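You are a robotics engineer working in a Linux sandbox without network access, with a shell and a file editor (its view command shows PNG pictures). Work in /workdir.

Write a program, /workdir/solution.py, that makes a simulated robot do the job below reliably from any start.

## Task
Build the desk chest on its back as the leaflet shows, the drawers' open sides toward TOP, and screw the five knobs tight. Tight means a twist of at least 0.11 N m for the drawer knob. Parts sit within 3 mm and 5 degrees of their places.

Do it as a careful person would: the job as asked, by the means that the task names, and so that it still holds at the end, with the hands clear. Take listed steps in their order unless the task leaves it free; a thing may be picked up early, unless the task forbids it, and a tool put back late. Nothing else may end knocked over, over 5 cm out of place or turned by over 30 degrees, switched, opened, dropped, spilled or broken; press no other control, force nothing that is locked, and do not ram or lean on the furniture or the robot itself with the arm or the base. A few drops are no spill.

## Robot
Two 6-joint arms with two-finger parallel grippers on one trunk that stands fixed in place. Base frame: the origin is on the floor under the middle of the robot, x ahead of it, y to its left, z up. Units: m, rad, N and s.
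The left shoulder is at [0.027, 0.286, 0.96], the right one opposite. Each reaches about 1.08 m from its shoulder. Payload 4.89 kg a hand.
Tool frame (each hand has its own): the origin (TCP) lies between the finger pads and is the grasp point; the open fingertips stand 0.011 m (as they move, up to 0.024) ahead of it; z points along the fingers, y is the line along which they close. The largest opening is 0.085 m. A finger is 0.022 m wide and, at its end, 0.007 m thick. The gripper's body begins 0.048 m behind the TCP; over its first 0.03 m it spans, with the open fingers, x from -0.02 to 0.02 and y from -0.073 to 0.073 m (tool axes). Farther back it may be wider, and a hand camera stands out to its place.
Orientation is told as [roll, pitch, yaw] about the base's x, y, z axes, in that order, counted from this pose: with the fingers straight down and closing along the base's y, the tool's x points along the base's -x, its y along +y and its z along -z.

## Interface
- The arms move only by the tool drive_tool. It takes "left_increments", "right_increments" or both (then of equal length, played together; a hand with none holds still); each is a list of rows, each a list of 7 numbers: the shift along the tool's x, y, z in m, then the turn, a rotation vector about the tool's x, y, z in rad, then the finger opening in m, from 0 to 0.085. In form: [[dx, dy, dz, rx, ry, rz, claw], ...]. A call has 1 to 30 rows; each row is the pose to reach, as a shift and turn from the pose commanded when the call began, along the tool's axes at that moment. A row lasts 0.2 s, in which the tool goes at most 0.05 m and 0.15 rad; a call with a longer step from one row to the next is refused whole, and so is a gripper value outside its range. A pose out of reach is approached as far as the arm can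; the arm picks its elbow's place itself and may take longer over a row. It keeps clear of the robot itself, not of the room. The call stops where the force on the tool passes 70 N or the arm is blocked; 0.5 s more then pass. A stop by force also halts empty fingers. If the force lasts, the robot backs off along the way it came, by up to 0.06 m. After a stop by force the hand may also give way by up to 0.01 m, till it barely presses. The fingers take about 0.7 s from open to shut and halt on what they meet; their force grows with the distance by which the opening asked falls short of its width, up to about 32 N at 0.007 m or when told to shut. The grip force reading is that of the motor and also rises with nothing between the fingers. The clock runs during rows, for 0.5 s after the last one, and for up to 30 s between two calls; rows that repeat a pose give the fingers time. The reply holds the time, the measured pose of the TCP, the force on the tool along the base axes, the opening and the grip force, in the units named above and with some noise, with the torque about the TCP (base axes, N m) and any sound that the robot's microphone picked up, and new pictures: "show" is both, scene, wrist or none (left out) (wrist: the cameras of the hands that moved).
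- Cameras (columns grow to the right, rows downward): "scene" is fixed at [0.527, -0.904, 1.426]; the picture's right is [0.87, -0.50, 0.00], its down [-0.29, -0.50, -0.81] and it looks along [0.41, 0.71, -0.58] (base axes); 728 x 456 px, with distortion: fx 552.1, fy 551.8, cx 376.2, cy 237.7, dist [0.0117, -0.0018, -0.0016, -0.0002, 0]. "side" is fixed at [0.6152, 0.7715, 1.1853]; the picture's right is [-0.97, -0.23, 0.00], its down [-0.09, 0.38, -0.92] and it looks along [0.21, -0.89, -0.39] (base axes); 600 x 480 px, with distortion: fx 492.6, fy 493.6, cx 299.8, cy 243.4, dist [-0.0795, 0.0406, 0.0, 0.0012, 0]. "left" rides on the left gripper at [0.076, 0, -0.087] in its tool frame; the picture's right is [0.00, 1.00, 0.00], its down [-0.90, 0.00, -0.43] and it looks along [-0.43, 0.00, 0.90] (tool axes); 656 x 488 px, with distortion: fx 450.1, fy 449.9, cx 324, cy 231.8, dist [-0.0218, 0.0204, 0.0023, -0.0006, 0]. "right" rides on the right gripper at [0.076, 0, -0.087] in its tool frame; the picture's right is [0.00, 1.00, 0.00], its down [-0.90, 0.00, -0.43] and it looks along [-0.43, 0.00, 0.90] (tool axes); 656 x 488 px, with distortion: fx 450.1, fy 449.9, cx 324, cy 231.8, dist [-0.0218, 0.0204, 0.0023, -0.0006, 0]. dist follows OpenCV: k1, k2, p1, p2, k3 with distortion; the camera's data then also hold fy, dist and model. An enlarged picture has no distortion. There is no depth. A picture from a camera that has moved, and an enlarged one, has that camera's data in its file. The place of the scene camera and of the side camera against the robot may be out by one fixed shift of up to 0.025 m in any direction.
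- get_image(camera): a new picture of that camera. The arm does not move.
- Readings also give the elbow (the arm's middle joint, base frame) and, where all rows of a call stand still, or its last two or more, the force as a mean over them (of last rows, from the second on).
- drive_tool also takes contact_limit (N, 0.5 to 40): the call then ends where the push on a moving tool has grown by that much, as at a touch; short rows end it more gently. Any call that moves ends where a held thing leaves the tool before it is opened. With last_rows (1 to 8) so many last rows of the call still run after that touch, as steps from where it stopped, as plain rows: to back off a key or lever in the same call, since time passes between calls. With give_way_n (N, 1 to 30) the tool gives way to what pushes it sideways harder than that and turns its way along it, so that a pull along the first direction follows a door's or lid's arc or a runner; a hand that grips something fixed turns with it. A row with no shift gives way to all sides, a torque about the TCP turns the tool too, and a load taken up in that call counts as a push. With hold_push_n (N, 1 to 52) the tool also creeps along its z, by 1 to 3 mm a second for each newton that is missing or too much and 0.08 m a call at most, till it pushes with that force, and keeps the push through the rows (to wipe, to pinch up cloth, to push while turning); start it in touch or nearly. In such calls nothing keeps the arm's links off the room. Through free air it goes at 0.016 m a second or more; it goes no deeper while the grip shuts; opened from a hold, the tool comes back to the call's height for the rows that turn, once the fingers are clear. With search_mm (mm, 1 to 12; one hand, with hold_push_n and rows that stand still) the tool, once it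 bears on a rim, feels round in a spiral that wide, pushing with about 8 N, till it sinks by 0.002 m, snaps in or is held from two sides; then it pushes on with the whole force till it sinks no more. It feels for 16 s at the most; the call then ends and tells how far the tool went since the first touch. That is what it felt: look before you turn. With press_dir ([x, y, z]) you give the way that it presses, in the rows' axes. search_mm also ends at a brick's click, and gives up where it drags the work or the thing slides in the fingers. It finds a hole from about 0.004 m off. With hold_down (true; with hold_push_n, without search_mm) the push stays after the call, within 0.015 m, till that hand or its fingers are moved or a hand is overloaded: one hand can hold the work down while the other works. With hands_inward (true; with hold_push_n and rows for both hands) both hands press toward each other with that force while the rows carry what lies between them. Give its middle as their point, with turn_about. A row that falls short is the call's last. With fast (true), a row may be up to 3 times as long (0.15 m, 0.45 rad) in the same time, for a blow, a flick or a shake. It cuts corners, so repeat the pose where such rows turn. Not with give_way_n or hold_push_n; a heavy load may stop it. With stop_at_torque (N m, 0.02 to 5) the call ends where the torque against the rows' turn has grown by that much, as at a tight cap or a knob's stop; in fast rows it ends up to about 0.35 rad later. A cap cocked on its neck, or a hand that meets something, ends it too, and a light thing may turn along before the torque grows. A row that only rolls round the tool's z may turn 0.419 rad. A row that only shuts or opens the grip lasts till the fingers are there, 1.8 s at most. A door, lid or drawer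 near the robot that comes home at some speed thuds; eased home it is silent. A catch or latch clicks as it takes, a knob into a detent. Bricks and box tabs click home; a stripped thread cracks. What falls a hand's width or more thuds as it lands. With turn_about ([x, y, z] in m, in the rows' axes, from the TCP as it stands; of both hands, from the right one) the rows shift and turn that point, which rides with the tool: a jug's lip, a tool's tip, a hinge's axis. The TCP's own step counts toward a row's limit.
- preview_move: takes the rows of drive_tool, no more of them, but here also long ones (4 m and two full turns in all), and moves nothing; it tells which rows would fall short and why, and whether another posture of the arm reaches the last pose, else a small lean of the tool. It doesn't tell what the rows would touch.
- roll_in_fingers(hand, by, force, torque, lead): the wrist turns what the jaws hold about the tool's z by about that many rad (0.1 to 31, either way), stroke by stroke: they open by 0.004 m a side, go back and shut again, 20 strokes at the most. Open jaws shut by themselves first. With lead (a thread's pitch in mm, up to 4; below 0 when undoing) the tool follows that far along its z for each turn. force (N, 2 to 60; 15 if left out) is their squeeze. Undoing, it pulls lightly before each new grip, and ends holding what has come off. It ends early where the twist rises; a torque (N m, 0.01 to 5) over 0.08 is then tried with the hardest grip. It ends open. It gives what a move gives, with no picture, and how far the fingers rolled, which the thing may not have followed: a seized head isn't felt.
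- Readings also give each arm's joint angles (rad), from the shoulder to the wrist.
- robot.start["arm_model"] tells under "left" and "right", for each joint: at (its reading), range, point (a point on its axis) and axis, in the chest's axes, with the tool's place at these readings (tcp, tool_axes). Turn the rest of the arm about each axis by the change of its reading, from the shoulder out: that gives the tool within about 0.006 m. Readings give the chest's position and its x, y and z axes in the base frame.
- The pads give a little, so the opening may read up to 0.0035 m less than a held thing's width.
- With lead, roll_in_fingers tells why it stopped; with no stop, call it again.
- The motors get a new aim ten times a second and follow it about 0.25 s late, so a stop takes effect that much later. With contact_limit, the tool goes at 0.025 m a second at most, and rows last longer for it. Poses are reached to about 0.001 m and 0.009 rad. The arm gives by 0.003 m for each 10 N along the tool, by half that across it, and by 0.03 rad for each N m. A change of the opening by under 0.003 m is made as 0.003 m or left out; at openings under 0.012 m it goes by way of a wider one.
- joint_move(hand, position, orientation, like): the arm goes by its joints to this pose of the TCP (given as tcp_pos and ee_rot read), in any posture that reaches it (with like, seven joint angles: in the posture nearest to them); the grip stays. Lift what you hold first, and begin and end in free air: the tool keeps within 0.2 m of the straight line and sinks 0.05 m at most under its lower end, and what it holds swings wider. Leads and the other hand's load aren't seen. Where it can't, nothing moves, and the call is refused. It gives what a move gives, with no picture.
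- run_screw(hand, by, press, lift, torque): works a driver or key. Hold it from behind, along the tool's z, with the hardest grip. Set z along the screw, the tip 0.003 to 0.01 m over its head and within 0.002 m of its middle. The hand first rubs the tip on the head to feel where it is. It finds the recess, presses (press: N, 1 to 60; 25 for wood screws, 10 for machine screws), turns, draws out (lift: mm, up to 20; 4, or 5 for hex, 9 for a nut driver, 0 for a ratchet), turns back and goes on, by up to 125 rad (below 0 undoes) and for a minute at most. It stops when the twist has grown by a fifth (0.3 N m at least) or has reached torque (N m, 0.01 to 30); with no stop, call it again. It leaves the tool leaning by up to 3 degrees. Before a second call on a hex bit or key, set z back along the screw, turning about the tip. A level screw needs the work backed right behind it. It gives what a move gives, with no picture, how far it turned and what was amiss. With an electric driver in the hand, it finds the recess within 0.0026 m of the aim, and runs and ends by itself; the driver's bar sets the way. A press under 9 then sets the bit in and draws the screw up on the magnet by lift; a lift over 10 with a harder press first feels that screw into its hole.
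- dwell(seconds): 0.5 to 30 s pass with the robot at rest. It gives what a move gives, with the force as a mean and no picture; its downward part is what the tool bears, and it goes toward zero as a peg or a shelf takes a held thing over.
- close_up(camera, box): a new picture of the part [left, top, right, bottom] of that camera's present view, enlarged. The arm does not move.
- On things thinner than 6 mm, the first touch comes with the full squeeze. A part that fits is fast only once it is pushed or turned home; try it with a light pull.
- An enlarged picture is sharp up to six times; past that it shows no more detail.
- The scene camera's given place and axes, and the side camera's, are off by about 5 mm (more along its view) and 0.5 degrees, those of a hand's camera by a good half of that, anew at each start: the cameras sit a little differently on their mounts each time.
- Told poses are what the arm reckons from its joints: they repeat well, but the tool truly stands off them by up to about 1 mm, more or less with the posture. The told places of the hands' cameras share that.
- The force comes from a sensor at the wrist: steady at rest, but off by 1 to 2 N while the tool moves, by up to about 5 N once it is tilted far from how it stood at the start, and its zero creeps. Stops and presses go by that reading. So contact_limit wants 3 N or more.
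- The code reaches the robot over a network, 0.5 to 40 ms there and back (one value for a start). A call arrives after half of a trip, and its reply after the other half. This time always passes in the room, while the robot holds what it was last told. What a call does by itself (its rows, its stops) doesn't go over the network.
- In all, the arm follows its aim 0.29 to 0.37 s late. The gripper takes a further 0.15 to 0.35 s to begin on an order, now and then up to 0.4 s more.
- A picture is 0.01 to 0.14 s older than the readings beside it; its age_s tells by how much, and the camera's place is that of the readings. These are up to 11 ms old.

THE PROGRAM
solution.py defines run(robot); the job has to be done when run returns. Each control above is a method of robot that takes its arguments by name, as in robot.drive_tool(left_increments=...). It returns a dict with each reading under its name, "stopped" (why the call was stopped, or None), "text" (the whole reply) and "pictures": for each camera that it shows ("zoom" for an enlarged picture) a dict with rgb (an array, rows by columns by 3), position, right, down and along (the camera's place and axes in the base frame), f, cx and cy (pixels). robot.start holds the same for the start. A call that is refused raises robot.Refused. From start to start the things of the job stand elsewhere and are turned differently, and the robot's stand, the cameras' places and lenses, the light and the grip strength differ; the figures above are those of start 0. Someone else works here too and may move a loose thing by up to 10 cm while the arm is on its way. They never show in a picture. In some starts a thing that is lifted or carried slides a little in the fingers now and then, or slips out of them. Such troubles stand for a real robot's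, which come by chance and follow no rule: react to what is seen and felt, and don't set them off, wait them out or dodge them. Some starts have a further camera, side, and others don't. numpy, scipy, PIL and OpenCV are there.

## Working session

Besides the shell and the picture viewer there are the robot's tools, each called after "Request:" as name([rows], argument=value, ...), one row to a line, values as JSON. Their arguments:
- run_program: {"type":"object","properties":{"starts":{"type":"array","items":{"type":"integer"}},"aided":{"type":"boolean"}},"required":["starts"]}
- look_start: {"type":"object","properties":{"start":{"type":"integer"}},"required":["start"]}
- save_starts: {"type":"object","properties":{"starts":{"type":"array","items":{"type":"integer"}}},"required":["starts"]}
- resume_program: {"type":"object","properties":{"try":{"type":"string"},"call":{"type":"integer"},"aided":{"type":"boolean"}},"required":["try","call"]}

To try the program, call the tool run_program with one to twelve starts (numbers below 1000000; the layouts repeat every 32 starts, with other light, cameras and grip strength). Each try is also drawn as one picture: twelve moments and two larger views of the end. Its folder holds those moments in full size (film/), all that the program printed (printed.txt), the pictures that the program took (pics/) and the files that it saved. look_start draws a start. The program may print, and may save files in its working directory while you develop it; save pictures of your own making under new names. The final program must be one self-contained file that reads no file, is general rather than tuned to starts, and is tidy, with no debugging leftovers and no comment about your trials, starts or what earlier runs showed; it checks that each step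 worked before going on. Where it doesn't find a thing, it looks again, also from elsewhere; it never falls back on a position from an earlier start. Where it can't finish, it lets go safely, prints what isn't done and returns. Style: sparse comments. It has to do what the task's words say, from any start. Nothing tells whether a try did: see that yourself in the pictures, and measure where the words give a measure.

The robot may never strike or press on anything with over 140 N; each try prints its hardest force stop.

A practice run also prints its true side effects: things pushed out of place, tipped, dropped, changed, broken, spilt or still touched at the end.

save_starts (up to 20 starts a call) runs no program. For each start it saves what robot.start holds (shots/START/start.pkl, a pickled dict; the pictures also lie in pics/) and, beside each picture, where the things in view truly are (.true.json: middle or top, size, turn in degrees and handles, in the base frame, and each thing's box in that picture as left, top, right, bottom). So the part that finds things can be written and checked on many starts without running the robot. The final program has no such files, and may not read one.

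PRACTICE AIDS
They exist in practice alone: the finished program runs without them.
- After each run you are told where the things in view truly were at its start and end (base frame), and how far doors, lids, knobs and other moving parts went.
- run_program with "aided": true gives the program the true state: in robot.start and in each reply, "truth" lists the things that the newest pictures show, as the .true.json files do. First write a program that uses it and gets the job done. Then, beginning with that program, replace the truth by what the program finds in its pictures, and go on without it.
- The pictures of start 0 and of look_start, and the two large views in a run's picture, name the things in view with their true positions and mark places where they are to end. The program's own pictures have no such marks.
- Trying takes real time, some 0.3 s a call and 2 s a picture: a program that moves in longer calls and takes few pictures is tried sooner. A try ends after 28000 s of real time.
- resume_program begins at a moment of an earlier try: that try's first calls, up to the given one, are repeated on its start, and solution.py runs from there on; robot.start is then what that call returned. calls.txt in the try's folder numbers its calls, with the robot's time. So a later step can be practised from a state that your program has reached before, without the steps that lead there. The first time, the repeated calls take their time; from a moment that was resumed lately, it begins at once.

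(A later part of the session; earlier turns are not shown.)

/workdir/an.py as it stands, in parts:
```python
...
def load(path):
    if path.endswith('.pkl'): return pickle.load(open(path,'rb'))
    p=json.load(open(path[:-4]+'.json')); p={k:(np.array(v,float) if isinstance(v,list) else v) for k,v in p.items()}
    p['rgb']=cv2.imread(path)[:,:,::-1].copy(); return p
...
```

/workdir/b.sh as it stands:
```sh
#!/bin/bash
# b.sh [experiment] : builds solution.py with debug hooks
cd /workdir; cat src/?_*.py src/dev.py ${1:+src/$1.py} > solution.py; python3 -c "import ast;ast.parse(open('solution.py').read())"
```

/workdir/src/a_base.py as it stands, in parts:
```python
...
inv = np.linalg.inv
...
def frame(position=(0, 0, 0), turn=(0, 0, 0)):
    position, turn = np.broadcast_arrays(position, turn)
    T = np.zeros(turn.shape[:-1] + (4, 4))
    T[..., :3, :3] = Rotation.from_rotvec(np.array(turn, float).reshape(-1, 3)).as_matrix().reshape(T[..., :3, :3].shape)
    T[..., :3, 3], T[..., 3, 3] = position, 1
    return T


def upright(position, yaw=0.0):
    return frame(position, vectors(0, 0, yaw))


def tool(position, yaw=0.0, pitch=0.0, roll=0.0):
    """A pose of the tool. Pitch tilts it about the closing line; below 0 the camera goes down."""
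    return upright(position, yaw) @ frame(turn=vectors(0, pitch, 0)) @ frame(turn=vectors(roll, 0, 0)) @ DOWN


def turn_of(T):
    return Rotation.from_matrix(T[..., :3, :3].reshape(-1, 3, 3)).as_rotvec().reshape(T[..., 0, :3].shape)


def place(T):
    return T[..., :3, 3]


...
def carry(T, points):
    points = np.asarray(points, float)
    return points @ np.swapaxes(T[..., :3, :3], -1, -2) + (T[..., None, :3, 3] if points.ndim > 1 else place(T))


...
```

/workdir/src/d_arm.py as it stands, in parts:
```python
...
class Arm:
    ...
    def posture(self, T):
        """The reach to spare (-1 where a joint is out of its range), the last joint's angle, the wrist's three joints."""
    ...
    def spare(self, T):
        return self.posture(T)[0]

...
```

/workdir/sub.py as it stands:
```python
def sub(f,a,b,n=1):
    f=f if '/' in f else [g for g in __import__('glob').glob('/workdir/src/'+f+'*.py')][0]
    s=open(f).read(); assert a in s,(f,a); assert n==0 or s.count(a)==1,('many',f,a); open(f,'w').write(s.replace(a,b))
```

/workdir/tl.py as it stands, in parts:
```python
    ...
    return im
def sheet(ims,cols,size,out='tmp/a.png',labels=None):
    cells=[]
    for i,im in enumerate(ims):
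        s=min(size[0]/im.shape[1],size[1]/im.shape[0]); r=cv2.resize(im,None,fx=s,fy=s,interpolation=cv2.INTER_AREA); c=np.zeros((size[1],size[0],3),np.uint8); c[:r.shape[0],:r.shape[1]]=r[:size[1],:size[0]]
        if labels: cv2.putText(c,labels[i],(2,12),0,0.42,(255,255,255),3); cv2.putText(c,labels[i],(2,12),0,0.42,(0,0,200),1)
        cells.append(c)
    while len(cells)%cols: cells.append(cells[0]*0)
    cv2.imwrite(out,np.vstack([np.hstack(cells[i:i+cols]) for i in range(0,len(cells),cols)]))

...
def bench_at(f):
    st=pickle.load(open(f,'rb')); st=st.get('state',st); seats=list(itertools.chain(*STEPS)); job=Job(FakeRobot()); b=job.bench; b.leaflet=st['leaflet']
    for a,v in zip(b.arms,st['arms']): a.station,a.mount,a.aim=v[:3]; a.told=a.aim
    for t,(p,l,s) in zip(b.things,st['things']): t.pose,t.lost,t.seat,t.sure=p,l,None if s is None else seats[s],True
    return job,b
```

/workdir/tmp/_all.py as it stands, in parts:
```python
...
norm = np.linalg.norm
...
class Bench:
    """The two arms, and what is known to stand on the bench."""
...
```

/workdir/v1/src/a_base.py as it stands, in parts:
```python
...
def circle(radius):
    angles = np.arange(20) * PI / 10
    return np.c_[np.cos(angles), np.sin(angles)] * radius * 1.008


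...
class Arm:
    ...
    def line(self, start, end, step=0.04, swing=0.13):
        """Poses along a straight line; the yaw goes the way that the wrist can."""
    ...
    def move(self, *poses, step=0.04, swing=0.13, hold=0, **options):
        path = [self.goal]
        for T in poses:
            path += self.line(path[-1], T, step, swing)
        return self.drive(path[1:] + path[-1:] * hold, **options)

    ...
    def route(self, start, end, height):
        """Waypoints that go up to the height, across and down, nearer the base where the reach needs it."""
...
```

```bash
cd /workdir && cat src/f_plan.py
```

```text
# ---------------------------------------------------------------- holds and plans

PAD = table(np.linspace(-0.009, 0.009, 5), 0, -np.arange(0.0015, 0.036, 0.004))
QUARTER_TURNS = frame(turn=PI / 2 * np.array([0 * X, X, -X, Y, -Y, 2 * X]))
EXTRA_MOVE, LIFT = 1.0, 0.018

Grip = namedtuple("Grip", "arm pose hold width tool")
Plan = namedtuple("Plan", "cost take put seat", defaults=(None,))


class Holds(namedtuple("Holds", "pose width lever cost")):
    """Poses of the tool on a shape; the lever leads from the pads to the shape's middle, in the tool's axes."""

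    def some(self, index):
        return Holds(*(field[index] for field in self))

    def varied(self, costs, count):
        """The cheapest holds, none much like another."""
        costs, chosen = costs.copy(), []
        while len(chosen) < count and costs.min() < np.inf:
            chosen.append(costs.argmin())
            costs[norm(self.pose - self.pose[chosen[-1]], axis=1) @ (2, 0, 6, 60) < 1] = np.inf
        return np.array(chosen, int)


def holds_at(poses, width, touches, costs):
    levers = -np.einsum("...j,...jk->...k", touches, poses[:, :3, :3])
    return Holds(poses, np.full(len(poses), width), levers, costs + np.zeros(len(poses)))


def pinches(shape, box, axis):
    """The holds with the pads on the two faces of the box that lie across the axis."""
    axes = box.pose.copy()
    axes[:3, :3] = np.roll(axes[:3, :3], 1 - axis, 1)
    half = np.roll(box.half, 1 - axis)
    width, steps = 2 * half[1], np.clip(half / 5, 0.002, 0.02)
    u, v = (step * np.arange(-n, n + 1) for step, n in zip(steps[::2], ((half + 0.008) // steps)[::2]))
    u, v, angle, flip = table(u, v, np.arange(48) * PI / 24, (0, PI)).T
    tips = axes @ frame(vectors(u, 0, v), vectors(0, angle, 0)) @ upright(0 * Z, flip)
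    centres, radii = hand_balls(width, SLACK)
    tips = tips[clearance(carry(backed(tips, fingertip(width)), centres), radii, shape.solids, 0.01) > 0.002]
    touching = [clearance(carry(tips, PAD + way * (half[1] - 0.001) * Y)[..., None, :], 0, shape.solids, 0.001) < 0 for way in (-1, 1)]
    share = np.sqrt(touching[0].mean(1) * touching[1].mean(1))
    keep = share > 0.06
    weights = (touching[0] | touching[1])[keep, :, None]
    touches = np.sum(carry(tips[keep], PAD) * weights, 1) / weights.sum(1)
    return holds_at(backed(tips[keep], fingertip(width)), width, touches, 0.15 / share[keep] + 0.5 * (box is not shape.body))


def stud_holds():
    """A corner of each pad on the stud of a drawer."""
    yaw, pitch = table(np.arange(24) * PI / 12, np.r_[-11:-3, 4:12] / 10).T
    corner = vectors(0.0025 * (1 / np.tan(pitch) - np.tan(pitch)), 0, DRAWER_HEIGHT / 2 + 0.001)
    poses = upright(0 * Z, yaw) @ tool(corner, 0, pitch) @ frame(vectors(0.011 * np.sign(pitch), 0, -fingertip(0.006)))
    return holds_at(poses, 0.006, DRAWER_HEIGHT / 2 * Z, 2)


def knob_holds():
    """Holds on the head; those that cost less than 0.4 are deep and central enough to screw with."""
    pitch, height, aside, bite = table(np.arange(-31, 32) / 10, (0.0035, 0.0015), (-0.003, 0, 0.003), (0.004, 0.006, 0.0085, 0.011)).T
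    poses = tool(height[:, None] * Z, 0, pitch) @ frame(vectors(aside, 0, bite - fingertip(KNOB_WIDTH)))
    return holds_at(poses, KNOB_WIDTH, 0.0035 * Z, 60 * (0.011 - bite) + 0.5 * ((aside != 0) | (height < 0.003)))


@lru_cache
def holds_of(shape):
    if shape is KNOB:
        return knob_holds()
    groups = [pinches(shape, shape.body, axis) for axis in range(3) if 2 * shape.body.half[axis] < OPEN - SLACK]
    if shape in DRAWERS:
        groups += [pinches(shape, wall, wall.half.argmin()) for wall in shape.solids[:-1] if wall.half.argmin() != 1] + [stud_holds()]
    return Holds(*map(np.concatenate, zip(*groups)))


def effort(tools, levers, room):
    """The cost of a tilted hand, a low camera, a load off its middle and little room."""
    overhang = norm(np.einsum("...jk,...k->...j", tools[..., :2, :3], levers), axis=-1)
    tilt = np.arccos(np.clip(-tools[..., 2, 2], -1, 1))
    costs = tilt ** 2 + np.minimum(tools[..., 2, 0], 0) ** 2 + 150 * overhang ** 2 + 0.0012 / np.clip(room, 0.001, 0.02)
    return np.where(room > 0.0012, costs, np.inf)


@lru_cache
def rests_of(shape):
    """The poses in which the shape can be set down, and what each hold costs in each of them on an open bench."""
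    holds, poses, costs = holds_of(shape), [], []
    centres, radii = hand_balls(holds.width, SLACK)
    for turn in QUARTER_TURNS:
        size = abs(turn[:3, :3]) @ shape.body.half
        T = shifted(turn, z=size[2])
        if size[2] < 12 * size.min() and min(corners(box)[:, 2].min() for box in shape.boxes(T)) > -0.001:
            tools = T @ holds.pose
            room = np.min(carry(tools, centres)[..., 2] - radii, 1)
            poses.append(T)
            costs.append(effort(tools, holds.lever, room * (tools[:, 2, 2] < -0.25)) + 0.04 * size[2] / size.min())
    return np.array(poses), np.array(costs)


def raised(tools, by):
    return shifted(tools, z=np.maximum(by, 0.16 - tools[..., 2, 3]))


def leaning(tools, lean):
    """The tool's poses on a board that is tipped toward the robot, to be within reach."""
    tipped = frame(turn=-lean * Y) @ tools
    tipped[..., :3, 3] = place(tools) - 0.04 * lean * X
    return tipped


def strain(arm, tools, holds, boxes, lift=0.0, fall=0.0):
    """What it costs the arm to work at each pose; the load may be let go as far over its place as it may fall."""
    costs = np.full(tools.shape[:-2], np.inf)
    at = np.array(np.nonzero(tools[..., 2, 2] < 0.1))
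    T = tools[tuple(at)]
    spare = np.minimum.reduce([arm.spare(T), arm.spare(raised(backed(T), 0)), arm.spare(shifted(T, z=lift))])
    at, T, spare = at[:, spare > 0.005], T[spare > 0.005], spare[spare > 0.005]
    centres, radii = arm.balls(T, holds.width[at[-1]], SLACK)
    rise = headroom(centres, radii, boxes, 0.003, 0.004, fall) if fall > 0.004 else np.zeros(len(T))
    room = clearance(centres + rise[:, None, None] * Z, radii, boxes, 0.02) * (rise <= fall)
    shun = sum(3 * (norm(T - tried, axis=1) @ (1, 0, 3, 50) < 1) for tried in arm.failed)
    costs[tuple(at)] = effort(T, holds.lever[at[-1]], room) + 0.004 / spare + 0.02 * arm.posture(T)[1] ** 2 + 8 * rise + shun
    return costs


def ready(shape, T):
    """Drawers and knobs go in only from where they stand upright, as only then are they seen well enough."""
    return T[..., 2, 2] > (0.97 if shape is KNOB or shape in DRAWERS else -2)


class Planner:
    """Chooses how to get a thing into one of the seats: at once, or by way of a free spot."""

    def __init__(self, bench, thing, seats):
        self.bench, self.thing, self.seats = bench, thing, seats
        self.shape, self.holds, self.boxes = thing.shape, holds_of(thing.shape), bench.boxes(thing)
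        self.takes = {arm: self.ways_to_take(arm) for arm in bench.arms}
        self.puts = {arm: np.array([self.put_costs(arm, seat) + 0.3 * rank for rank, seat in enumerate(seats)]) for arm in bench.arms}

    def ways_to_take(self, arm):
        """For each hold: the cost, the thing's pose in the likeness that suits best, and the tool's pose."""
        poses = self.thing.pose @ (SPINS if self.shape is KNOB else self.shape.turns)
        tools = poses[:, None] @ self.holds.pose
        turned_over = 0.5 * (np.arange(len(poses))[:, None] > 0) * (self.shape is not KNOB)
        costs = strain(arm, tools, self.holds, self.boxes, 0.04) + turned_over
        if self.shape in BOARDS and abs(self.thing.pose[0, 1]) > 0.95:
            for lean in np.arange(0.04, 0.3, 0.03):
                if costs.min() > 2 + 20 * lean:
                    tipped = leaning(poses[:, None] @ self.holds.pose, lean)
                    others = strain(arm, tipped, self.holds, self.boxes, 0.04) + turned_over + 20 * lean
                    tools[others < costs], costs = tipped[others < costs], np.minimum(others, costs)
        best = costs.argmin(0), np.arange(costs.shape[1])
        return costs[best] + self.holds.cost, poses[best[0]], tools[best]

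    def put_costs(self, arm, seat):
        if self.shape is not KNOB:
            tools = seat.pose @ self.holds.pose
            costs = strain(arm, tools, self.holds, self.boxes, self.shape.guide + 0.025, self.shape.guide / 3)
            slack_grip = 160 * self.shape.body.half.max() * self.holds.cost ** 2
            return np.where((tools[:, 2, 2] < -0.4) & (self.holds.width > 0.008), costs + slack_grip, np.inf)
        costs = np.full(len(self.holds.cost), np.inf)
        for k in np.nonzero((self.holds.cost < 0.4) & (self.holds.pose[:, 2, 2] < -0.69) & (self.holds.pose[:, 0, 2] >= 0))[0]:
            low, high = sweep(arm, seat.pose, self.holds.pose[k], self.boxes)
            if high - low > 1.2:
                costs[k] = 1.5 / (high - low)
        return costs

    def take(self, arm, k):
        _, poses, tools = self.takes[arm]
        return Grip(arm, poses[k], self.holds.pose[k], self.holds.width[k], tools[k])

    def grip_at(self, arm, k, pose):
        return Grip(arm, pose, self.holds.pose[k], self.holds.width[k], pose @ self.holds.pose[k])

    def direct(self):
        for arm in self.bench.arms:
            costs = self.takes[arm][0] + self.puts[arm]
            n, k = np.unravel_index(costs.argmin(), costs.shape)
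            if self.thing.sure and ready(self.shape, self.thing.pose):
                yield Plan(costs[n, k], self.take(arm, k), self.grip_at(arm, k, self.seats[n].pose), self.seats[n])

    def by_way_of_bench(self):
        holds, (rests, rest_costs) = self.holds, rests_of(self.shape)
        puts = {arm: costs.min(0) + holds.cost for arm, costs in self.puts.items()}
        to_come = np.full(len(rests), 20.0)

        def onward(n, put):
            """What it costs to go on from a rest with each hold: into the seat or by another rest."""
            others = np.delete(rest_costs + to_come[:, None], n, 0).min(0) + holds.cost + EXTRA_MOVE
            return np.minimum(others, put) if ready(self.shape, rests[n]) else others

        for n in 4 * list(range(len(rests))):
            to_come[n] = min(20, np.min(rest_costs[n] + onward(n, np.minimum(*puts.values()))))
        options = [(self.takes[arm][0] + rest_costs[n] + to_come[n], arm, n) for arm in self.bench.arms for n in range(len(rests))]
        for hoped, arm, n in sorted(options, key=lambda option: option[0].min())[:4]:
            first = holds.varied(hoped, 5)
            poses, costs = self.bench.free_spots(self.thing, rests[n])
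            if not len(first) or not len(poses):
                continue
            costs = costs[:, None] + strain(arm, poses[:, None] @ holds.pose[first], holds.some(first), self.boxes, 0.04) + self.takes[arm][0][first]
            poses, costs = poses[costs.min(1) < np.inf], costs[costs.min(1) < np.inf]
            after = np.full(len(poses), 30.0)
            for other, put in puts.items():
                later = onward(n, put)
                second = holds.varied(rest_costs[n] + later, 8)
                if len(second):
                    again = strain(other, poses[:, None] @ holds.pose[second], holds.some(second), self.boxes, 0.04) + later[second]
                    after = np.minimum(after, again.min(1))
            if len(poses):
                costs += after[:, None] + EXTRA_MOVE
                spot, k = np.unravel_index(costs.argmin(), costs.shape)
                yield Plan(costs[spot, k], self.take(arm, first[k]), self.grip_at(arm, first[k], poses[spot]))

    def passable(self, plan):
        """Whether the hand has a way to the thing, and on with it."""
        take, arm = plan.take, plan.take.arm
        over = shifted(plan.put.pose, z=0.025 + self.shape.guide * bool(plan.seat))
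        if self.shape is KNOB and plan.seat:
            over = upright(place(over), arm.heading(place(over)))
        if (arm.route(arm.goal, backed(take.tool), self.bench.boxes()) is None or
                arm.route(shifted(take.tool, z=LIFT), over @ take.hold, self.boxes, carry(inv(take.hold), self.shape.core), take.width) is None):
            arm.failed.append(take.tool)
            return False
        return True

    def best(self, aside=False):
        plans = [] if aside else list(self.direct())
        if not any(plan.cost < 4 for plan in plans):
            plans += self.by_way_of_bench()
        return min((plan for plan in plans if plan.cost < np.inf), key=lambda plan: plan.cost, default=None)


def plan_move(bench, thing, seats, aside):
    for _ in range(6):
        planner = Planner(bench, thing, seats)
        plan = planner.best(aside)
        if plan is None or planner.passable(plan):
            return plan
    return None


def sweep(arm, seat, hold, boxes):
    """The widest range of yaws through which the hand can turn a knob that sits there."""
    yaws = arm.heading(place(seat)) + np.arange(-2.55, 2.56, 0.15)
    tools = upright(place(seat), yaws) @ hold
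    free = (np.minimum(arm.spare(tools), arm.spare(shifted(tools, z=0.03))) > 0.01) & (arm.room(tools, KNOB_WIDTH, boxes, SLACK) > 0.002)
    run = max((list(run) for able, run in itertools.groupby(range(len(yaws)), free.__getitem__) if able), key=len, default=[0])
    return yaws[run[0]], yaws[run[-1]]
```

```bash
cd /workdir && python3 - <<'Q'
import pickle,collections,re
o=pickle.load(open('runs/039_start15/prev.pk','rb'))
c=collections.Counter(re.sub(r'[-\d.]+','#',t) for _,_,t in o)
for k,v in c.most_common(8): print(v,k[:500])
print([t for _,_,t in o if 'short' in t and 'no row' not in t][:3])
Q
grep -n 'right\|left' runs/041_start73/calls.txt | head -3
```

```text
485 every row is in reach
3 right hand would fall short: row # (row #: joint # at its end (# is at the shoulder); short by # m and # rad; another posture of the arm reaches the last pose)
2 left hand would fall short: row # (row #: joint # at its end (# is at the shoulder); short by # m and # rad; another posture of the arm reaches the last pose)
2 left hand would fall short: row #, # (row #: joint # at its end (# is at the shoulder); short by # m and # rad; another posture of the arm reaches the last pose)
1 left hand would fall short: row #, # (row #: the arm would meet the robot's body; short by # m and # rad; no clear posture reaches the last pose from here; it does with the tool turned by [#, #, #] rad about the base axes)
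1 left hand would fall short: row #, #, # (row #: joint # at its end (# is at the shoulder); short by # m and # rad; another posture of the arm reaches the last pose)
1 left hand would fall short: row # (row #: the arm would meet the robot's body; short by # m and # rad; no clear posture reaches the last pose from here; it does with the tool turned by [#, #, #] rad about the base axes)
1 left hand would fall short: row #, #, #, # (row #: the arm would meet the robot's body; short by # m and # rad; another posture of the arm reaches the last pose)
['left hand would fall short: row 23 (row 23: joint 6 at its end (1 is at the shoulder); short by 0.002 m and 0.349 rad; another posture of the arm reaches the last pose)', "left hand would fall short: row 8, 9 (row 8: the arm would meet the robot's body; short by 0.008 m and 0.035 rad; no clear posture reaches the last pose from here; it does with the tool turned by [-0.209, 0.087, -0.122] rad about the base axes)", 'left hand would fall short: row 22, 23, 24 (row 22: joint 6 at its end (1 is at the shoulder); short by 0.003 m and 0.663 rad; another posture of the arm reaches the last pose)']
```

```bash
cd /workdir && cat src/h_moves.py src/i_knobs.py
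```

```text
# ---------------------------------------------------------------- taking and putting

NUDGES = np.array([(0, 0), (1.5, 0), (-1.5, 0), (0, 1.5), (0, -1.5), (1.5, 1.5), (-1.5, -1.5), (1.5, -1.5), (-1.5, 1.5),
                   (3, 0), (-3, 0), (0, 3), (0, -3)]) / 1000


def in_pads(T):
    """The part of a small move that is left once the pads have centred and squared what is between them."""
    return frame(place(T) * (1, 0, 1), turn_of(T) * Y)


def close_on(arm, thing, grip, T):
    """Goes in with open fingers and grips."""
    opening = arm.claw
    arm.move(backed(T))
    touched = arm.move(T, step=0.005, contact_limit=10)
    miss = inv(T) @ arm.pose
    if not touched or miss[2, 3] > -0.003:
        if touched:
            arm.move(shifted(arm.goal, z=0.001))
            miss = inv(T) @ arm.pose
        arm.grip(0)
        if -0.004 < arm.gap - grip.width < 0.003:
            arm.load, arm.hold, arm.width = thing, grip.hold @ in_pads(miss), grip.width
            return
        arm.grip(opening)
    arm.move(backed(arm.goal), step=0.01)
    raise Trouble(f"the fingers did not get hold of a {thing.shape.name}")


def opening_at(arm, T, width, boxes):
    return min(OPEN, width + next((slack for slack in (0.02, 0.015) if arm.room(T, width, boxes, slack) > 0.003), SLACK))


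def take(bench, thing, grip, lift=True):
    arm, shape = bench.clear_for(grip.arm), thing.shape
    arm.travel(backed(grip.tool), bench.boxes(), claw=opening_at(arm, grip.tool, grip.width, bench.boxes(thing)), stay=2)
    scene = Scene([arm.look()], bench.known(thing))
    freedom = (0.0003, 0.0003, 0, 0, 0, 0 if shape is KNOB else 0.005)
    seen = scene.refine(shape, grip.pose, freedom, level_axes(grip.pose), (8, 6, 4, 3, 2))
    if scene.tally(shape.edges, seen)[1] > 0.04 and scene.score(shape, seen) < 0.25:
        thing.lost = True
        raise Trouble(f"a {shape.name} is no longer where it was")
    close_on(arm, thing, grip, seen @ inv(grip.pose) @ grip.tool)
    if lift and arm.move(shifted(arm.goal, z=LIFT), step=0.005, contact_limit=35):
        arm.move(shifted(arm.goal, z=-0.002))
        let_go(bench, arm)
        raise Trouble(f"a {shape.name} is stuck")


def regard(bench, arm):
    """Sees with both cameras how the load sits in the fingers. Tells whether it is where it was thought to be."""
    views = [arm.look(), bench.parked.watch(arm)]
    shape, scene, hand = arm.load.shape, Scene(views, bench.known(arm.load)), views[0].tool
    x, z, turn = table(np.arange(-6, 7) * 0.002, np.arange(-2, 12) * 0.002, np.arange(-18, 19) * 0.02).T
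    poses = hand @ frame(vectors(x, 0, z), vectors(0, turn, 0)) @ inv(arm.hold)
    fits = [scene.refine(shape, T, (0.002, 0.0005, 0.002, 0.003, 0.03, 0.003), arm.hold)
            for T in [hand @ inv(arm.hold), *scene.best(shape.edges[::3], poses, 3)]]
    scores = [scene.match(shape.edges, T) - 0.05 * (k > 0) for k, T in enumerate(fits)]
    moved = in_pads(inv(fits[np.argmax(scores)] @ arm.hold) @ hand)
    slip = max(norm(place(moved)), norm(turn_of(moved)) * norm(shape.body.half))
    if max(scores) > 0.3 and slip > 0.001 or max(scores) > 0.25 and slip > 0.002:
        arm.hold = arm.hold @ moved
    return max(scores) > 0.25 and slip < 0.002


def let_go(bench, arm):
    thing, arm.load = arm.load, None
    thing.pose = arm.pose @ inv(arm.hold)
    arm.grip(opening_at(arm, arm.pose, arm.width, bench.boxes(thing)))
    arm.move(backed(arm.goal), step=0.012)


def bring(bench, arm, T):
    """Carries the load to a little over T."""
    arm.travel(shifted(T, z=0.025) @ arm.hold, bench.boxes(arm.load), stay=2)
    regard(bench, arm)


def set_down(bench, arm, T):
    bring(bench, arm, T)
    arm.move(shifted(T, z=0.008) @ arm.hold, step=0.01)
    arm.move(shifted(T, z=-0.008) @ arm.hold, step=0.003, contact_limit=4)
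    let_go(bench, arm)


def unload(bench, arm):
    """Sets the load down on the best free spot, however it is held."""
    holds, options = holds_at(arm.hold[None], arm.width, place(arm.hold)[None], 0), []
    for rest in rests_of(arm.load.shape)[0]:
        poses, costs = bench.free_spots(arm.load, rest)
        costs = costs + strain(arm, poses[:, None] @ holds.pose, holds, bench.boxes(arm.load))[:, 0]
        options += [(costs.min(), poses[costs.argmin()])] if len(costs) else []
    set_down(bench, arm, min(options, key=lambda option: option[0])[1])


def spiral(T, size):
    shares = np.arange(1, 21) / 20
    return list(shifted(T, size * shares * np.cos(5 * PI * shares), size * shares * np.sin(5 * PI * shares)))


def enter(arm, T, guide, lever):
    """Lowers the load into the mouth of its guides, rubbing it about where it bears on them. Tells whether it went in."""
    arm.settle(shifted(T, z=guide + 0.004), lever)
    arm.rest(6)
    weight, moment = arm.force[2], arm.wrist_moment

    def bears():
        tipping = lever > 0.075 and abs((arm.wrist_moment - moment) @ T[:3, 1]) > 0.09
        return tipping or arm.force[2] - weight > np.clip(0.15 / lever, 1.5, 5)

    for depth in np.arange(0.002, min(guide, 0.009), 0.002):
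        low = shifted(T, z=guide - depth)
        arm.move(low, step=0.002, stay=4)
        for size in (0.0015, 0.0028):
            if bears():
                arm.drive(spiral(low, size) + [low] * 6)
        if bears():
            return False
    return True


def slide(arm, T, press):
    """Pushes the load down its guides, yielding to them sideways."""
    for limit in (8, 12):
        drift = place(arm.pose) - place(arm.goal)
        T = shifted(T, *drift[:2] * (abs(drift[:2]) > 0.0007))
        arm.move(shifted(T, z=-press), step=0.005, contact_limit=limit)
        left = arm.pose[2, 3] - T[2, 3]
        arm.move(shifted(T, z=left + 0.001))
        if left < 0.0025:
            break


def put_in(bench, arm, seat):
    """Slides the load into its seat. Where the fingers have no room, it glides the last bit by itself."""
    thing, guide = arm.load, seat.shape.guide
    bring(bench, arm, shifted(seat.pose, z=guide))
    for x, y in NUDGES:
        T = shifted(seat.pose, x, y) @ arm.hold
        entered = enter(arm, T, guide, norm(seat.shape.body.half[:2]))
        if regard(bench, arm) and entered:
            early, = headroom(*arm.balls(T[None], arm.width, SLACK), bench.boxes(thing), 0.003, 0.001, guide / 2)
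            slide(arm, shifted(T, z=early), 0 if early else 0.005)
            return let_go(bench, arm)
        arm.move(shifted(T, z=guide + 0.012), step=0.004)
    raise Trouble(f"the {seat.name} does not go in")


def press_home(bench, thing):
    """Presses with a fingertip on the higher end of a thing that may stand proud in its guides."""
    ends = carry(thing.pose @ thing.shape.body.pose, table((-0.7, 0.7), 0, (-1, 1)) * thing.shape.body.half)
    x, y, z = ends[ends[:, 2].argmax()]
    arm = bench.nearer((x, y, z))
    yaw, pitch = table(arm.heading((x, y)) + np.array([0, 0.5, -0.5]), (0, -0.2, -0.4, -0.6)).T
    tools = shifted(backed(tool((x, y, RIM), yaw, pitch), fingertip(0)), z=-0.011 * np.sin(pitch))
    T = tools[np.argmax(np.minimum(arm.spare(shifted(tools, z=z - RIM + 0.03)), arm.spare(tools)).clip(max=0.02) + 0.001 * pitch)]
    arm.travel(shifted(T, z=z - RIM + 0.025), bench.boxes(), claw=0)
    arm.move(shifted(T, z=-0.004), step=0.005, contact_limit=15)
    arm.move(shifted(arm.goal, z=0.04))


# ---------------------------------------------------------------- the knobs

LEAD = 0.001
LOOSE = KNOB_WIDTH + SLACK
TIGHT = 0.11


def set_on(bench, arm, home):
    """Feels the drawer's front with the knob, then lowers the knob until it sinks over the stud."""
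    beside = home @ frame(-0.016 * X)
    bring(bench, arm, shifted(beside, z=0.003))
    arm.move(shifted(beside, z=0.007) @ arm.hold, step=0.01)
    if not arm.move(shifted(beside, z=-0.008) @ arm.hold, step=0.002, contact_limit=5):
        raise Trouble("a knob does not touch the drawer")
    arm.hold = shifted(arm.hold, z=(arm.pose @ inv(arm.hold))[2, 3] - home[2, 3])
    arm.move(*(shifted(T, z=STUD + 0.008) @ arm.hold for T in (beside, home)), step=0.01, stay=2)
    scene, knob = Scene([arm.look()], bench.known(arm.load)), arm.pose @ inv(arm.hold)
    seen = scene.refine(KNOB, knob, (0.002, 0, 0, 0, 0, 0), slacks=(12, 8, 5, 3, 2))
    if scene.match(KNOB.edges, seen) > 0.3:
        arm.hold = inv(seen) @ arm.pose
    for x, y in NUDGES * 0.8:
        top = shifted(home, x, y, STUD)
        arm.settle(shifted(top, z=0.004) @ arm.hold)
        arm.move(shifted(top, z=-0.0045) @ arm.hold, step=0.0012, stay=3)
        if (arm.pose @ inv(arm.hold))[2, 3] < top[2, 3] - 0.0015:
            return
        arm.move(shifted(top, z=0.005) @ arm.hold)
    raise Trouble("a knob does not find its stud")


def tighten(arm, pose_at, yaw):
    """With the fingers round the seated knob, turns it in small steps until it clearly bears enough torque."""
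    free, twists = [], []
    for _ in range(5):
        arm.rest(3)
        free.append(arm.moment[2])
    arm.grip(0)
    for step in range(1, 16):
        arm.drive([pose_at(yaw - 0.035 * step)] * 3)
        twists.append(arm.moment[2] - np.mean(free))
        if any(np.sum(twists[-count:]) / count > TIGHT + margin for count, margin in ((2, 0.1), (5, 0.05), (10, 0.02))):
            return True
    return False


def screw(arm, home, usual_hold, low, high):
    """Turns the knob down stroke by stroke between the two yaws; tells whether it got tight."""
    x, y, start = place(arm.pose @ inv(arm.hold))
    turn = 0.0

    def pose_at(yaw, ahead=0.0):
        return upright((x, y, max(home[2, 3], start - (turn + ahead) * LEAD / 2 / PI) - 0.001), yaw) @ arm.hold

    def yaw_now():
        return (low + high) / 2 + wrap(yaw_of(arm.pose @ inv(arm.hold)) - (low + high) / 2)

    def arc(start, end, swing):
        return np.linspace(start, end, 2 + int(abs(end - start) / swing))[1:]

    while turn < 55 and abs(arm.gap - KNOB_WIDTH) < 0.003:
        first, free = yaw_now(), arm.moment[2]
        yaws = arc(first, low, 0.14 if turn + first - low < 33 else 0.1)
        stopped = arm.drive([pose_at(yaw, first - yaw) for yaw in yaws], stop_at_torque=0.16) or arm.moment[2] - free > 0.1
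        last = yaw_now()
        turn += max(first - last, 0.3)
        arm.hold = usual_hold
        back = [arm.goal] + [shifted(pose_at(yaw), z=0.001) for yaw in arc(last, high, 0.3)]
        arm.drive(back + back[-1:] * 3, claw=[LOOSE] * (len(back) + 2) + [LOOSE if stopped else 0], fast=True)
        if stopped and tighten(arm, pose_at, high):
            return True
    return False


def screw_on(bench, thing, plan):
    arm = bench.clear_for(plan.take.arm)
    low, high = sweep(arm, plan.seat.pose, plan.take.hold, bench.boxes(thing))
    begun = guided(thing, plan.seat)
    stud = place(thing.pose if begun else plan.seat.pose) * (1, 1, 0) + RIM * Z
    if norm((stud - place(thing.pose))[:2]) > 0.025:
        stud = bench.locate_stud(arm, plan.seat)
    if stud is None:
        raise Trouble(f"the stud for the {plan.seat.name} is not to be seen")
    home = upright(stud + KNOB.height / 2 * Z, np.clip(arm.heading(stud), low + 0.5, high))
    if begun:
        pose = shifted(home, z=max(thing.pose[2, 3] - home[2, 3], 0))
        take(bench, thing, plan.take._replace(pose=pose, tool=pose @ plan.take.hold), lift=False)
    else:
        take(bench, thing, plan.take)
        set_on(bench, arm, home)
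    tight = screw(arm, home, plan.take.hold, low, high)
    let_go(bench, arm)
    if not tight:
        raise Trouble("a knob does not get tight")
```

```bash
cd /workdir && cat > src/x5.py <<'Q'
def run(robot):
    rng = np.random.default_rng(1); out = []
    b = Bench(robot)
    for arm in b.arms:
        arm.station = frame((0.85, 0, 0.74))
    for arm in b.arms:
        other = b.left if arm is b.right else b.right
        x, y, z = carry(inv(other.station), other.shoulder + (0.47, 0.03 * other.side, 0.08))
        other.move(tool((x, y, z), math.atan2(-y, -x), -0.7))
        arm.move(tool((-0.22, 0.2 * arm.side, 0.3), 0, 0))
        n = 0
        while n < 220:
            p = rng.uniform((-0.36, -0.3, 0.005), (-0.22, 0.55, 0.02)) * (1, arm.side, 1)
            T = tool(p, rng.uniform(-1.7, 1.7), -rng.choice([1.57, 1.57, 1.2])) @ upright(0 * Z, rng.choice([-1.57, 1.57]))
            if arm.spare(T) < 0.005: continue
            path = arm.route(arm.goal, T, [])
            if path is None: continue
            path = path[np.unique(np.linspace(0, len(path) - 1, 30).round().astype(int))]
            steps = inv(arm.goal) @ path
            try: r = robot.preview_move(**{arm.name + '_increments': np.round(np.c_[place(steps), turn_of(steps), np.full(len(steps), 0.03)], 4).tolist()})
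            except robot.Refused as e: r = {'text': 'REFUSED ' + str(e)}
            out.append((arm.name, path, r['text'])); n += 1
    pickle.dump(out, open('prev.pk', 'wb'))
Q
./b.sh x5; sed -n 1,60p src/a_base.py | head -80; grep -n 'def tool' -A6 src/a_base.py
```

```text
"""Builds the desk chest on its back: carcass, drawers, knobs.

All work is planned in the frame of the station: origin on the bench under the middle of the back
panel's grooves, x from TOP toward the feet, z up. Each arm measures that frame for itself.
Poses are 4 x 4 matrices; most functions also take stacks of them.
"""
import itertools
import math
from collections import namedtuple
from functools import cached_property, lru_cache, partial

import cv2
import numpy as np
from scipy.optimize import least_squares
from scipy.sparse import csr_matrix
from scipy.sparse.csgraph import dijkstra
from scipy.spatial.transform import Rotation

PI = math.pi
X, Y, Z = np.eye(3)
DOWN = np.diag([-1.0, 1.0, -1.0, 1.0])
OPEN = 0.085
inv = np.linalg.inv
norm = np.linalg.norm


class Trouble(Exception):
    """A step did not work."""


class Dropped(Trouble):
    """The load has left the fingers."""


# ---------------------------------------------------------------- geometry

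def vectors(*parts):
    return np.stack(np.broadcast_arrays(*parts), -1).astype(float)


def table(*columns):
    """All combinations of the values, one to a row."""
    return np.stack(np.meshgrid(*columns, indexing="ij"), -1).reshape(-1, len(columns))


def unit(v):
    return v / np.maximum(norm(v, axis=-1, keepdims=True), 1e-12)


def frame(position=(0, 0, 0), turn=(0, 0, 0)):
    position, turn = np.broadcast_arrays(position, turn)
    T = np.zeros(turn.shape[:-1] + (4, 4))
    T[..., :3, :3] = Rotation.from_rotvec(np.array(turn, float).reshape(-1, 3)).as_matrix().reshape(T[..., :3, :3].shape)
    T[..., :3, 3], T[..., 3, 3] = position, 1
    return T


def upright(position, yaw=0.0):
    return frame(position, vectors(0, 0, yaw))

62:def tool(position, yaw=0.0, pitch=0.0, roll=0.0):
63-    """A pose of the tool. Pitch tilts it about the closing line; below 0 the camera goes down."""
64-    return upright(position, yaw) @ frame(turn=vectors(0, pitch, 0)) @ frame(turn=vectors(roll, 0, 0)) @ DOWN
65-
66-
67-def turn_of(T):
68-    return Rotation.from_matrix(T[..., :3, :3].reshape(-1, 3, 3)).as_rotvec().reshape(T[..., 0, :3].shape)
```

Request:
run_program(starts=[15])

```text
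start 15: the program ran to its end; ended at 15 s after 444 calls; force stops 0; side effects: none; picture: runs/042_start15/film.png
truly, at the start (base frame, m): chest side middle [0.74, 0.42, 0.789], turned 90.0 degrees; chest side middle [0.739, 0.365, 0.789], turned -90.0 degrees; chest top middle [0.91, 0.32, 0.787], turned -90.0 degrees; chest shelf middle [0.96, 0.32, 0.787], turned -90.0 degrees; chest floor middle [0.86, 0.32, 0.787], turned -90.0 degrees; drawer divider middle [0.785, 0.31, 0.786], turned -90.0 degrees; drawer divider middle [0.785, 0.258, 0.786], turned -90.0 degrees; drawer divider middle [0.785, 0.206, 0.786], turned -90.0 degrees; chest foot middle [0.69, 0.295, 0.787], turned -90.0 degrees; chest foot middle [0.69, 0.225, 0.787], turned -90.0 degrees; small drawer middle [0.666, -0.109, 0.787], turned 139.0 degrees; small drawer middle [0.982, -0.458, 0.787], turned 119.0 degrees; small drawer middle [0.805, -0.4, 0.787], turned 51.0 degrees; wide drawer middle [0.877, -0.257, 0.787], turned -109.0 degrees; wide drawer middle [1.071, -0.323, 0.787], turned 117.0 degrees; drawer knob middle [0.907, -0.421, 0.751], turned -76.0 degrees
truly, at the end (base frame, m): chest side middle [0.74, 0.42, 0.789], turned 90.0 degrees; chest side middle [0.739, 0.365, 0.789], turned -90.0 degrees; chest top middle [0.91, 0.32, 0.787], turned -90.0 degrees; chest shelf middle [0.96, 0.32, 0.787], turned -90.0 degrees; chest floor middle [0.86, 0.32, 0.787], turned -90.0 degrees; drawer divider middle [0.785, 0.31, 0.786], turned -90.0 degrees; drawer divider middle [0.785, 0.258, 0.786], turned -90.0 degrees; drawer divider middle [0.785, 0.206, 0.786], turned -90.0 degrees; chest foot middle [0.69, 0.295, 0.787], turned -90.0 degrees;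 chest foot middle [0.69, 0.225, 0.787], turned -90.0 degrees; small drawer middle [0.666, -0.109, 0.787], turned 139.0 degrees; small drawer middle [0.982, -0.458, 0.787], turned 119.0 degrees; small drawer middle [0.805, -0.4, 0.787], turned 51.0 degrees; wide drawer middle [0.877, -0.257, 0.787], turned -109.0 degrees; wide drawer middle [1.071, -0.323, 0.787], turned 117.0 degrees; drawer knob middle [0.907, -0.421, 0.751], turned -76.0 degrees
```

```bash
cd /workdir && cat > tmp/prev2.py <<'Q'
from tl import *
import pickle,collections,re
import matplotlib; matplotlib.use('Agg'); import matplotlib.pyplot as plt
o=pickle.load(open('runs/042_start15/prev.pk','rb'))
c=collections.Counter(re.sub(r'row [\d, ]+','row',re.sub(r'(short by|rad;).*','',t))[:150] for _,_,t in o)
for k,v in c.most_common(8): print(v,k[:500])
b=bench_at('runs/041_start73/state_56.pkl')
fig,ax=plt.subplots(1,2,figsize=(12,6))
for n,path,t in o:
    arm=b.left if n=='left' else b.right; arm.station=frame((0.85,0,0.74))
    rows=[int(x) for x in re.findall(r'\d+',t.split('(')[0])]
    col='g' if not rows else 'r' if 'body' in t else 'b' if 'joint' in t else 'k'
    T=path[rows[0]-1] if rows else path[-1]
    sp,spin,J=arm.posture(T); J=carry(arm.station,J)-arm.shoulder
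    k=J[2]; w=J[0]
    ax[0].plot(norm(k[:2]),k[2],col+'.'); ax[1].plot(k[0],k[1]*arm.side,col+'.')
ax[0].grid();ax[1].grid();plt.tight_layout();plt.savefig('tmp/a.png',dpi=80)
Q
PYTHONPATH=.:$PYTHONPATH python3 tmp/prev2.py
```

```text
Traceback (most recent call last):
  File "/workdir/tmp/prev2.py", line 3, in <module>
    import matplotlib; matplotlib.use('Agg'); import matplotlib.pyplot as plt
    ^^^^^^^^^^^^^^^^^
ModuleNotFoundError: No module named 'matplotlib'
```

View /workdir/tmp/a.png

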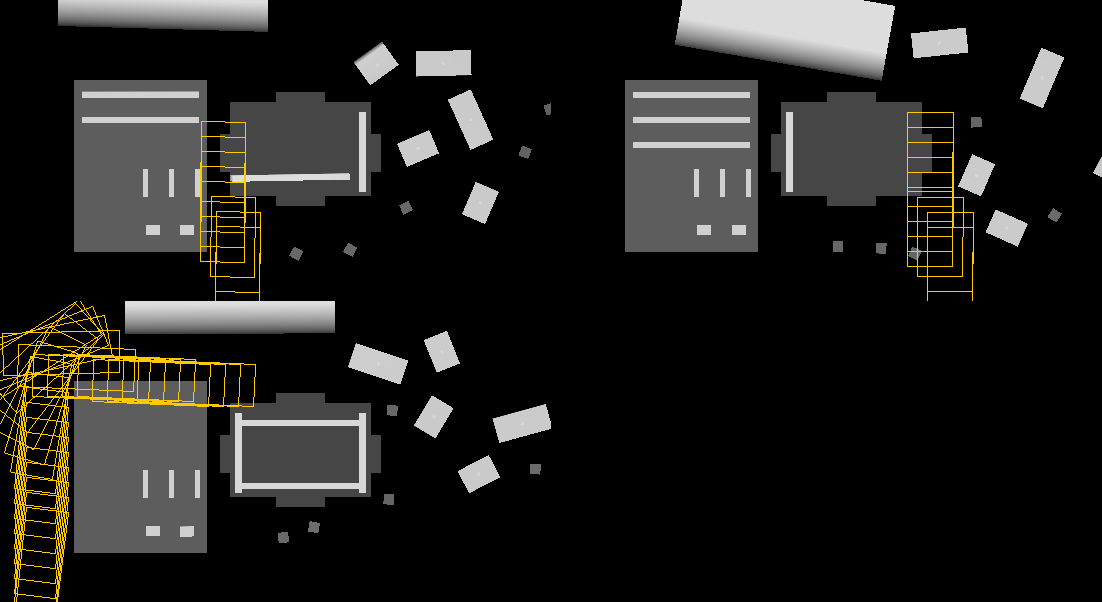

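```bash
cd /workdir && cat > tmp/prev2.py <<'Q'
from tl import *
import pickle,collections,re
o=pickle.load(open('runs/042_start15/prev.pk','rb'))
c=collections.Counter(re.sub(r'row [\d, ]+','row',re.sub(r'(short by|rad;).*','',t))[:150] for _,_,t in o)
for k,v in c.most_common(8): print(v,k[:500])
b=bench_at('runs/041_start73/state_56.pkl')
im=np.full((400,900,3),255,np.uint8)
for x in np.arange(0,0.9,0.1): cv2.line(im,(int(x*500),0),(int(x*500),400),(220,)*3); cv2.line(im,(450+int(x*500),0),(450+int(x*500),400),(220,)*3);cv2.line(im,(0,int(x*500)),(900,int(x*500)),(220,)*3)
for n,path,t in o:
    arm=b.left if n=='left' else b.right; arm.station=frame((0.85,0,0.74))
    rows=[int(x) for x in re.findall(r'\d+',t.split('(')[0])]
    col=(0,160,0) if not rows else (0,0,255) if 'body' in t else (255,0,0) if 'joint' in t else (0,0,0)
    T=path[rows[0]-1] if rows else path[-1]
    sp,spin,J=arm.posture(T); J=carry(arm.station,J)-arm.shoulder
    k=J[2]; w=J[0]
    cv2.circle(im,(int(norm(k[:2])*500),int(200-k[2]*500)),2,col,-1)
    cv2.circle(im,(450+int(k[0]*500),int(100+k[1]*-arm.side*400)),2,col,-1)
cv2.imwrite('tmp/a.png',im)
Q
PYTHONPATH=.:$PYTHONPATH python3 tmp/prev2.py
```

```text
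331 every row is in reach
45 left hand would fall short: row(row: joint 4 at its end (1 is at the shoulder); 
34 right hand would fall short: row(row: joint 4 at its end (1 is at the shoulder); 
14 left hand would fall short: row(row: joint 6 at its end (1 is at the shoulder); 
13 right hand would fall short: row(row: joint 6 at its end (1 is at the shoulder); 
1 left hand would fall short: row(row: joint 3 at its end (1 is at the shoulder); 
1 left hand would fall short: row(row: the arm would meet the robot's body; 
1 right hand would fall short: row(row: joint 3 at its end (1 is at the shoulder); Traceback (most recent call last):
  File "/workdir/tmp/prev2.py", line 10, in <module>
    arm=b.left if n=='left' else b.right; arm.station=frame((0.85,0,0.74))
        ^^^^^^
AttributeError: 'tuple' object has no attribute 'left'
```

View /workdir/tmp/a.png

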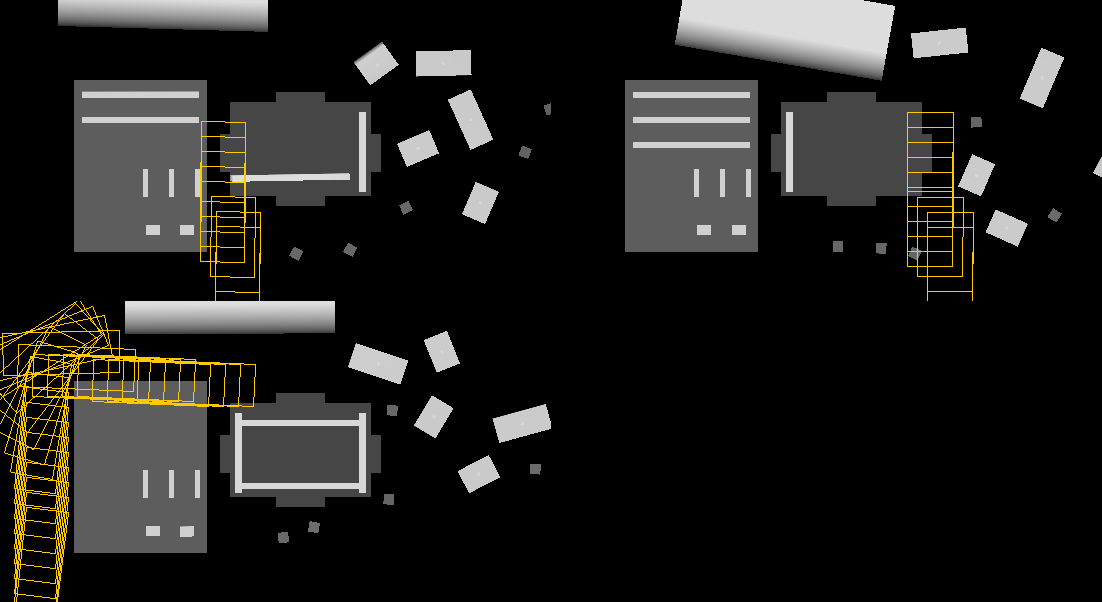

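```bash
cd /workdir && python3 - <<'Q'
import pickle,glob
s=pickle.load(open(sorted(glob.glob('shots/*/start.pkl'))[0],'rb'))
for n in ('left','right'):
    m=s['arm_model'][n]
    for j in (m['joints'] if isinstance(m,dict) and 'joints' in m else m): print(n,j)
    print(s[n+'_joint angles'], s[n+'_tcp_pos'])
Q
grep -n 'def bench_at' -A12 tl.py
```

```text
left at
left range
left point
left axis
left slides
left tcp
left tool_axes
[0.237, 0.185, 0.0, 1.628, 1.813, 1.571, 0.239] [0.5712, 0.1579, 1.0415]
right at
right range
right point
right axis
right slides
right tcp
right tool_axes
[0.098, 0.258, 0.0, 1.606, 1.866, 1.571, 0.099] [0.6282, -0.2302, 1.015]
39:def bench_at(f):
40-    st=pickle.load(open(f,'rb')); st=st.get('state',st); seats=list(itertools.chain(*STEPS)); job=Job(FakeRobot()); b=job.bench; b.leaflet=st['leaflet']
41-    for a,v in zip(b.arms,st['arms']): a.station,a.mount,a.aim=v[:3]; a.told=a.aim
42-    for t,(p,l,s) in zip(b.things,st['things']): t.pose,t.lost,t.seat,t.sure=p,l,None if s is None else seats[s],True
43-    return job,b
```

```bash
cd /workdir && python3 - <<'Q'
import pickle,glob
s=pickle.load(open(sorted(glob.glob('shots/*/start.pkl'))[0],'rb'))
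for n in ('left','right'):
    m=s['arm_model'][n]
    for k in ('at','range','point','axis'): print(n,k,m[k])
Q
```

```text
left at [0.23806, 0.18483, 0.0, 1.62874, 1.8141, 1.57027, 0.23841]
left range [[-2.96706, 2.96706], [-1.65806, 1.95477], [0.0, 0.0], [0.03491, 2.86234], [-1.15192, 4.76475], [-2.96706, 2.96706], [-3.05433, 3.05433]]
left point [[0.06, 0.42, 0.0], [0.0275, 0.2859, 0.0], [0.0275, 0.2859, 0.0], [0.1342, 0.3948, 0.4178], [0.504, 0.3051, 0.3236], [0.4741, 0.1817, 0.3236], [0.5713, 0.158, 0.2236]]
left axis [[0.0, 0.0, -1.0], [0.2357, 0.9718, 0.0], [0.0, 0.0, 0.0], [0.2357, 0.9718, 0.0], [-0.2357, -0.9718, 0.0], [0.9718, -0.2357, 0.0006], [-0.0004, 0.0006, 1.0]]
right at [0.09704, 0.25901, 0.0, 1.6064, 1.86523, 1.57115, 0.09861]
right range [[-2.96706, 2.96706], [-1.65806, 1.95477], [0.0, 0.0], [0.03491, 2.86234], [-1.15192, 4.76475], [-2.96706, 2.96706], [-3.05433, 3.05433]]
right point [[0.06, -0.42, 0.0], [0.0466, -0.2827, 0.0], [0.0466, -0.2827, 0.0], [0.1676, -0.4025, 0.4108], [0.541, -0.3661, 0.297], [0.5287, -0.2397, 0.297], [0.6282, -0.2301, 0.197]]
right axis [[0.0, 0.0, 1.0], [-0.0969, 0.9953, 0.0], [0.0, 0.0, 0.0], [-0.0969, 0.9953, 0.0], [0.0969, -0.9953, 0.0], [-0.9953, -0.0969, 0.0001], [0.0, -0.0004, -1.0]]
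```

```bash
cd /workdir && python3 - <<'Q'
from sub import sub
sub('d_','''        toward_forearm = self.side * np.sum(T[..., :3, 2] * across, -1)
        able = (abs(toward_forearm + 0.1) < 0.8) & (abs(spin) < 2.9) & (spare < 0.52) & (self.side * wrist[..., 1] > -0.7)
''','''        toward_forearm = self.side * np.sum(T[..., :3, 2] * across, -1)
        to_knee, to_wrist = (np.arctan2(np.cross(v, across)[..., 2], v[..., 2]) for v in (knee, link))
        bend = to_knee + np.arccos(np.clip((0.817 - spare) / 0.784 - 0.0344 / (0.817 - spare), -1, 1)) - to_wrist
        able = (abs(toward_forearm + 0.1) < 0.8) & (abs(spin) < 2.9) & (bend < 3.12) & (spare < 0.52) & (self.side * wrist[..., 1] > -0.7)
''')
Q
cat > tmp/prev2.py <<'Q'
from tl import *
import pickle,collections,re
job,b=bench_at('runs/041_start73/state_56.pkl')
for f in ('runs/042_start15/prev.pk','runs/039_start15/prev.pk'):
  o=pickle.load(open(f,'rb')); c=collections.Counter()
  for n,path,t in o:
    arm=b.left if n=='left' else b.right; arm.station=frame((0.85,0,0.74))
    rows=[int(x) for x in re.findall(r'\d+',t.split('(')[0])]
    why=(re.findall(r'joint \d|body',t)+['ok'])[0]
    sp,spin,J=arm.posture(path); ok=sp[1:].min()>0
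    c[why,ok]+=1
    if ok and rows and c[why,ok]<6: r=rows[0]-1; print(n,why,rows[:3],spin[max(0,r-3):r+2].round(2),(arm.side*path[r,:3,2]).round(2),sp[r].round(2))
  print(c)
Q
PYTHONPATH=.:$PYTHONPATH python3 tmp/prev2.py
```

```text
left joint 6 [29, 30] [1.69 1.66 1.62 1.57 1.57] [ 0.02 -1.   -0.  ] 0.17
left joint 6 [26, 27, 28] [1.77 1.77 1.76 1.71 1.68] [ 0.03 -0.99 -0.15] 0.29
left joint 6 [27, 28, 29] [2.16 2.2  2.24 2.29 2.35] [ 0.01 -0.9  -0.44] 0.38
left joint 6 [29, 30] [1.99 2.02 2.04 2.06 2.06] [ 0.07 -0.93 -0.36] 0.26
left joint 6 [29, 30] [1.89 1.9  1.91 1.92 1.92] [ 0.06 -0.93 -0.36] 0.27
left joint 3 [29, 30] [-1.89 -1.91 -1.93 -1.95 -1.95] [ 0.03  0.93 -0.36] 0.03
left body [29, 30] [1.75 1.71 1.65 1.57 1.57] [ 0.09 -1.   -0.  ] 0.39
right joint 3 [29, 30] [1.72 1.7  1.65 1.57 1.57] [ 0.05 -1.    0.  ] 0.12
Counter({('ok', np.True_): 311, ('joint 4', np.False_): 79, ('joint 6', np.True_): 27, ('ok', np.False_): 20, ('joint 3', np.True_): 2, ('body', np.True_): 1})
left joint 6 [23] [-2.35 -2.52 -2.69 -2.85] [ 0.71  0.14 -0.69] 0.23
left joint 6 [22, 23, 24] [-2.27 -2.38 -2.48 -2.58 -2.68] [-0.28  0.31 -0.91] 0.03
left joint 6 [22, 23] [-2.34 -2.47 -2.6  -2.74 -2.88] [ 0.12  0.38 -0.92] 0.15
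left joint 6 [23, 24] [2.39 2.43 2.46 2.49 2.5 ] [-0.68 -0.64 -0.36] 0.02
right joint 6 [22] [2.24 2.38 2.52 2.67] [-0.41  0.04  0.91] 0.13
Counter({('ok', np.True_): 440, ('ok', np.False_): 45, ('joint 6', np.True_): 7, ('body', np.False_): 6, ('joint 6', np.False_): 2})
```

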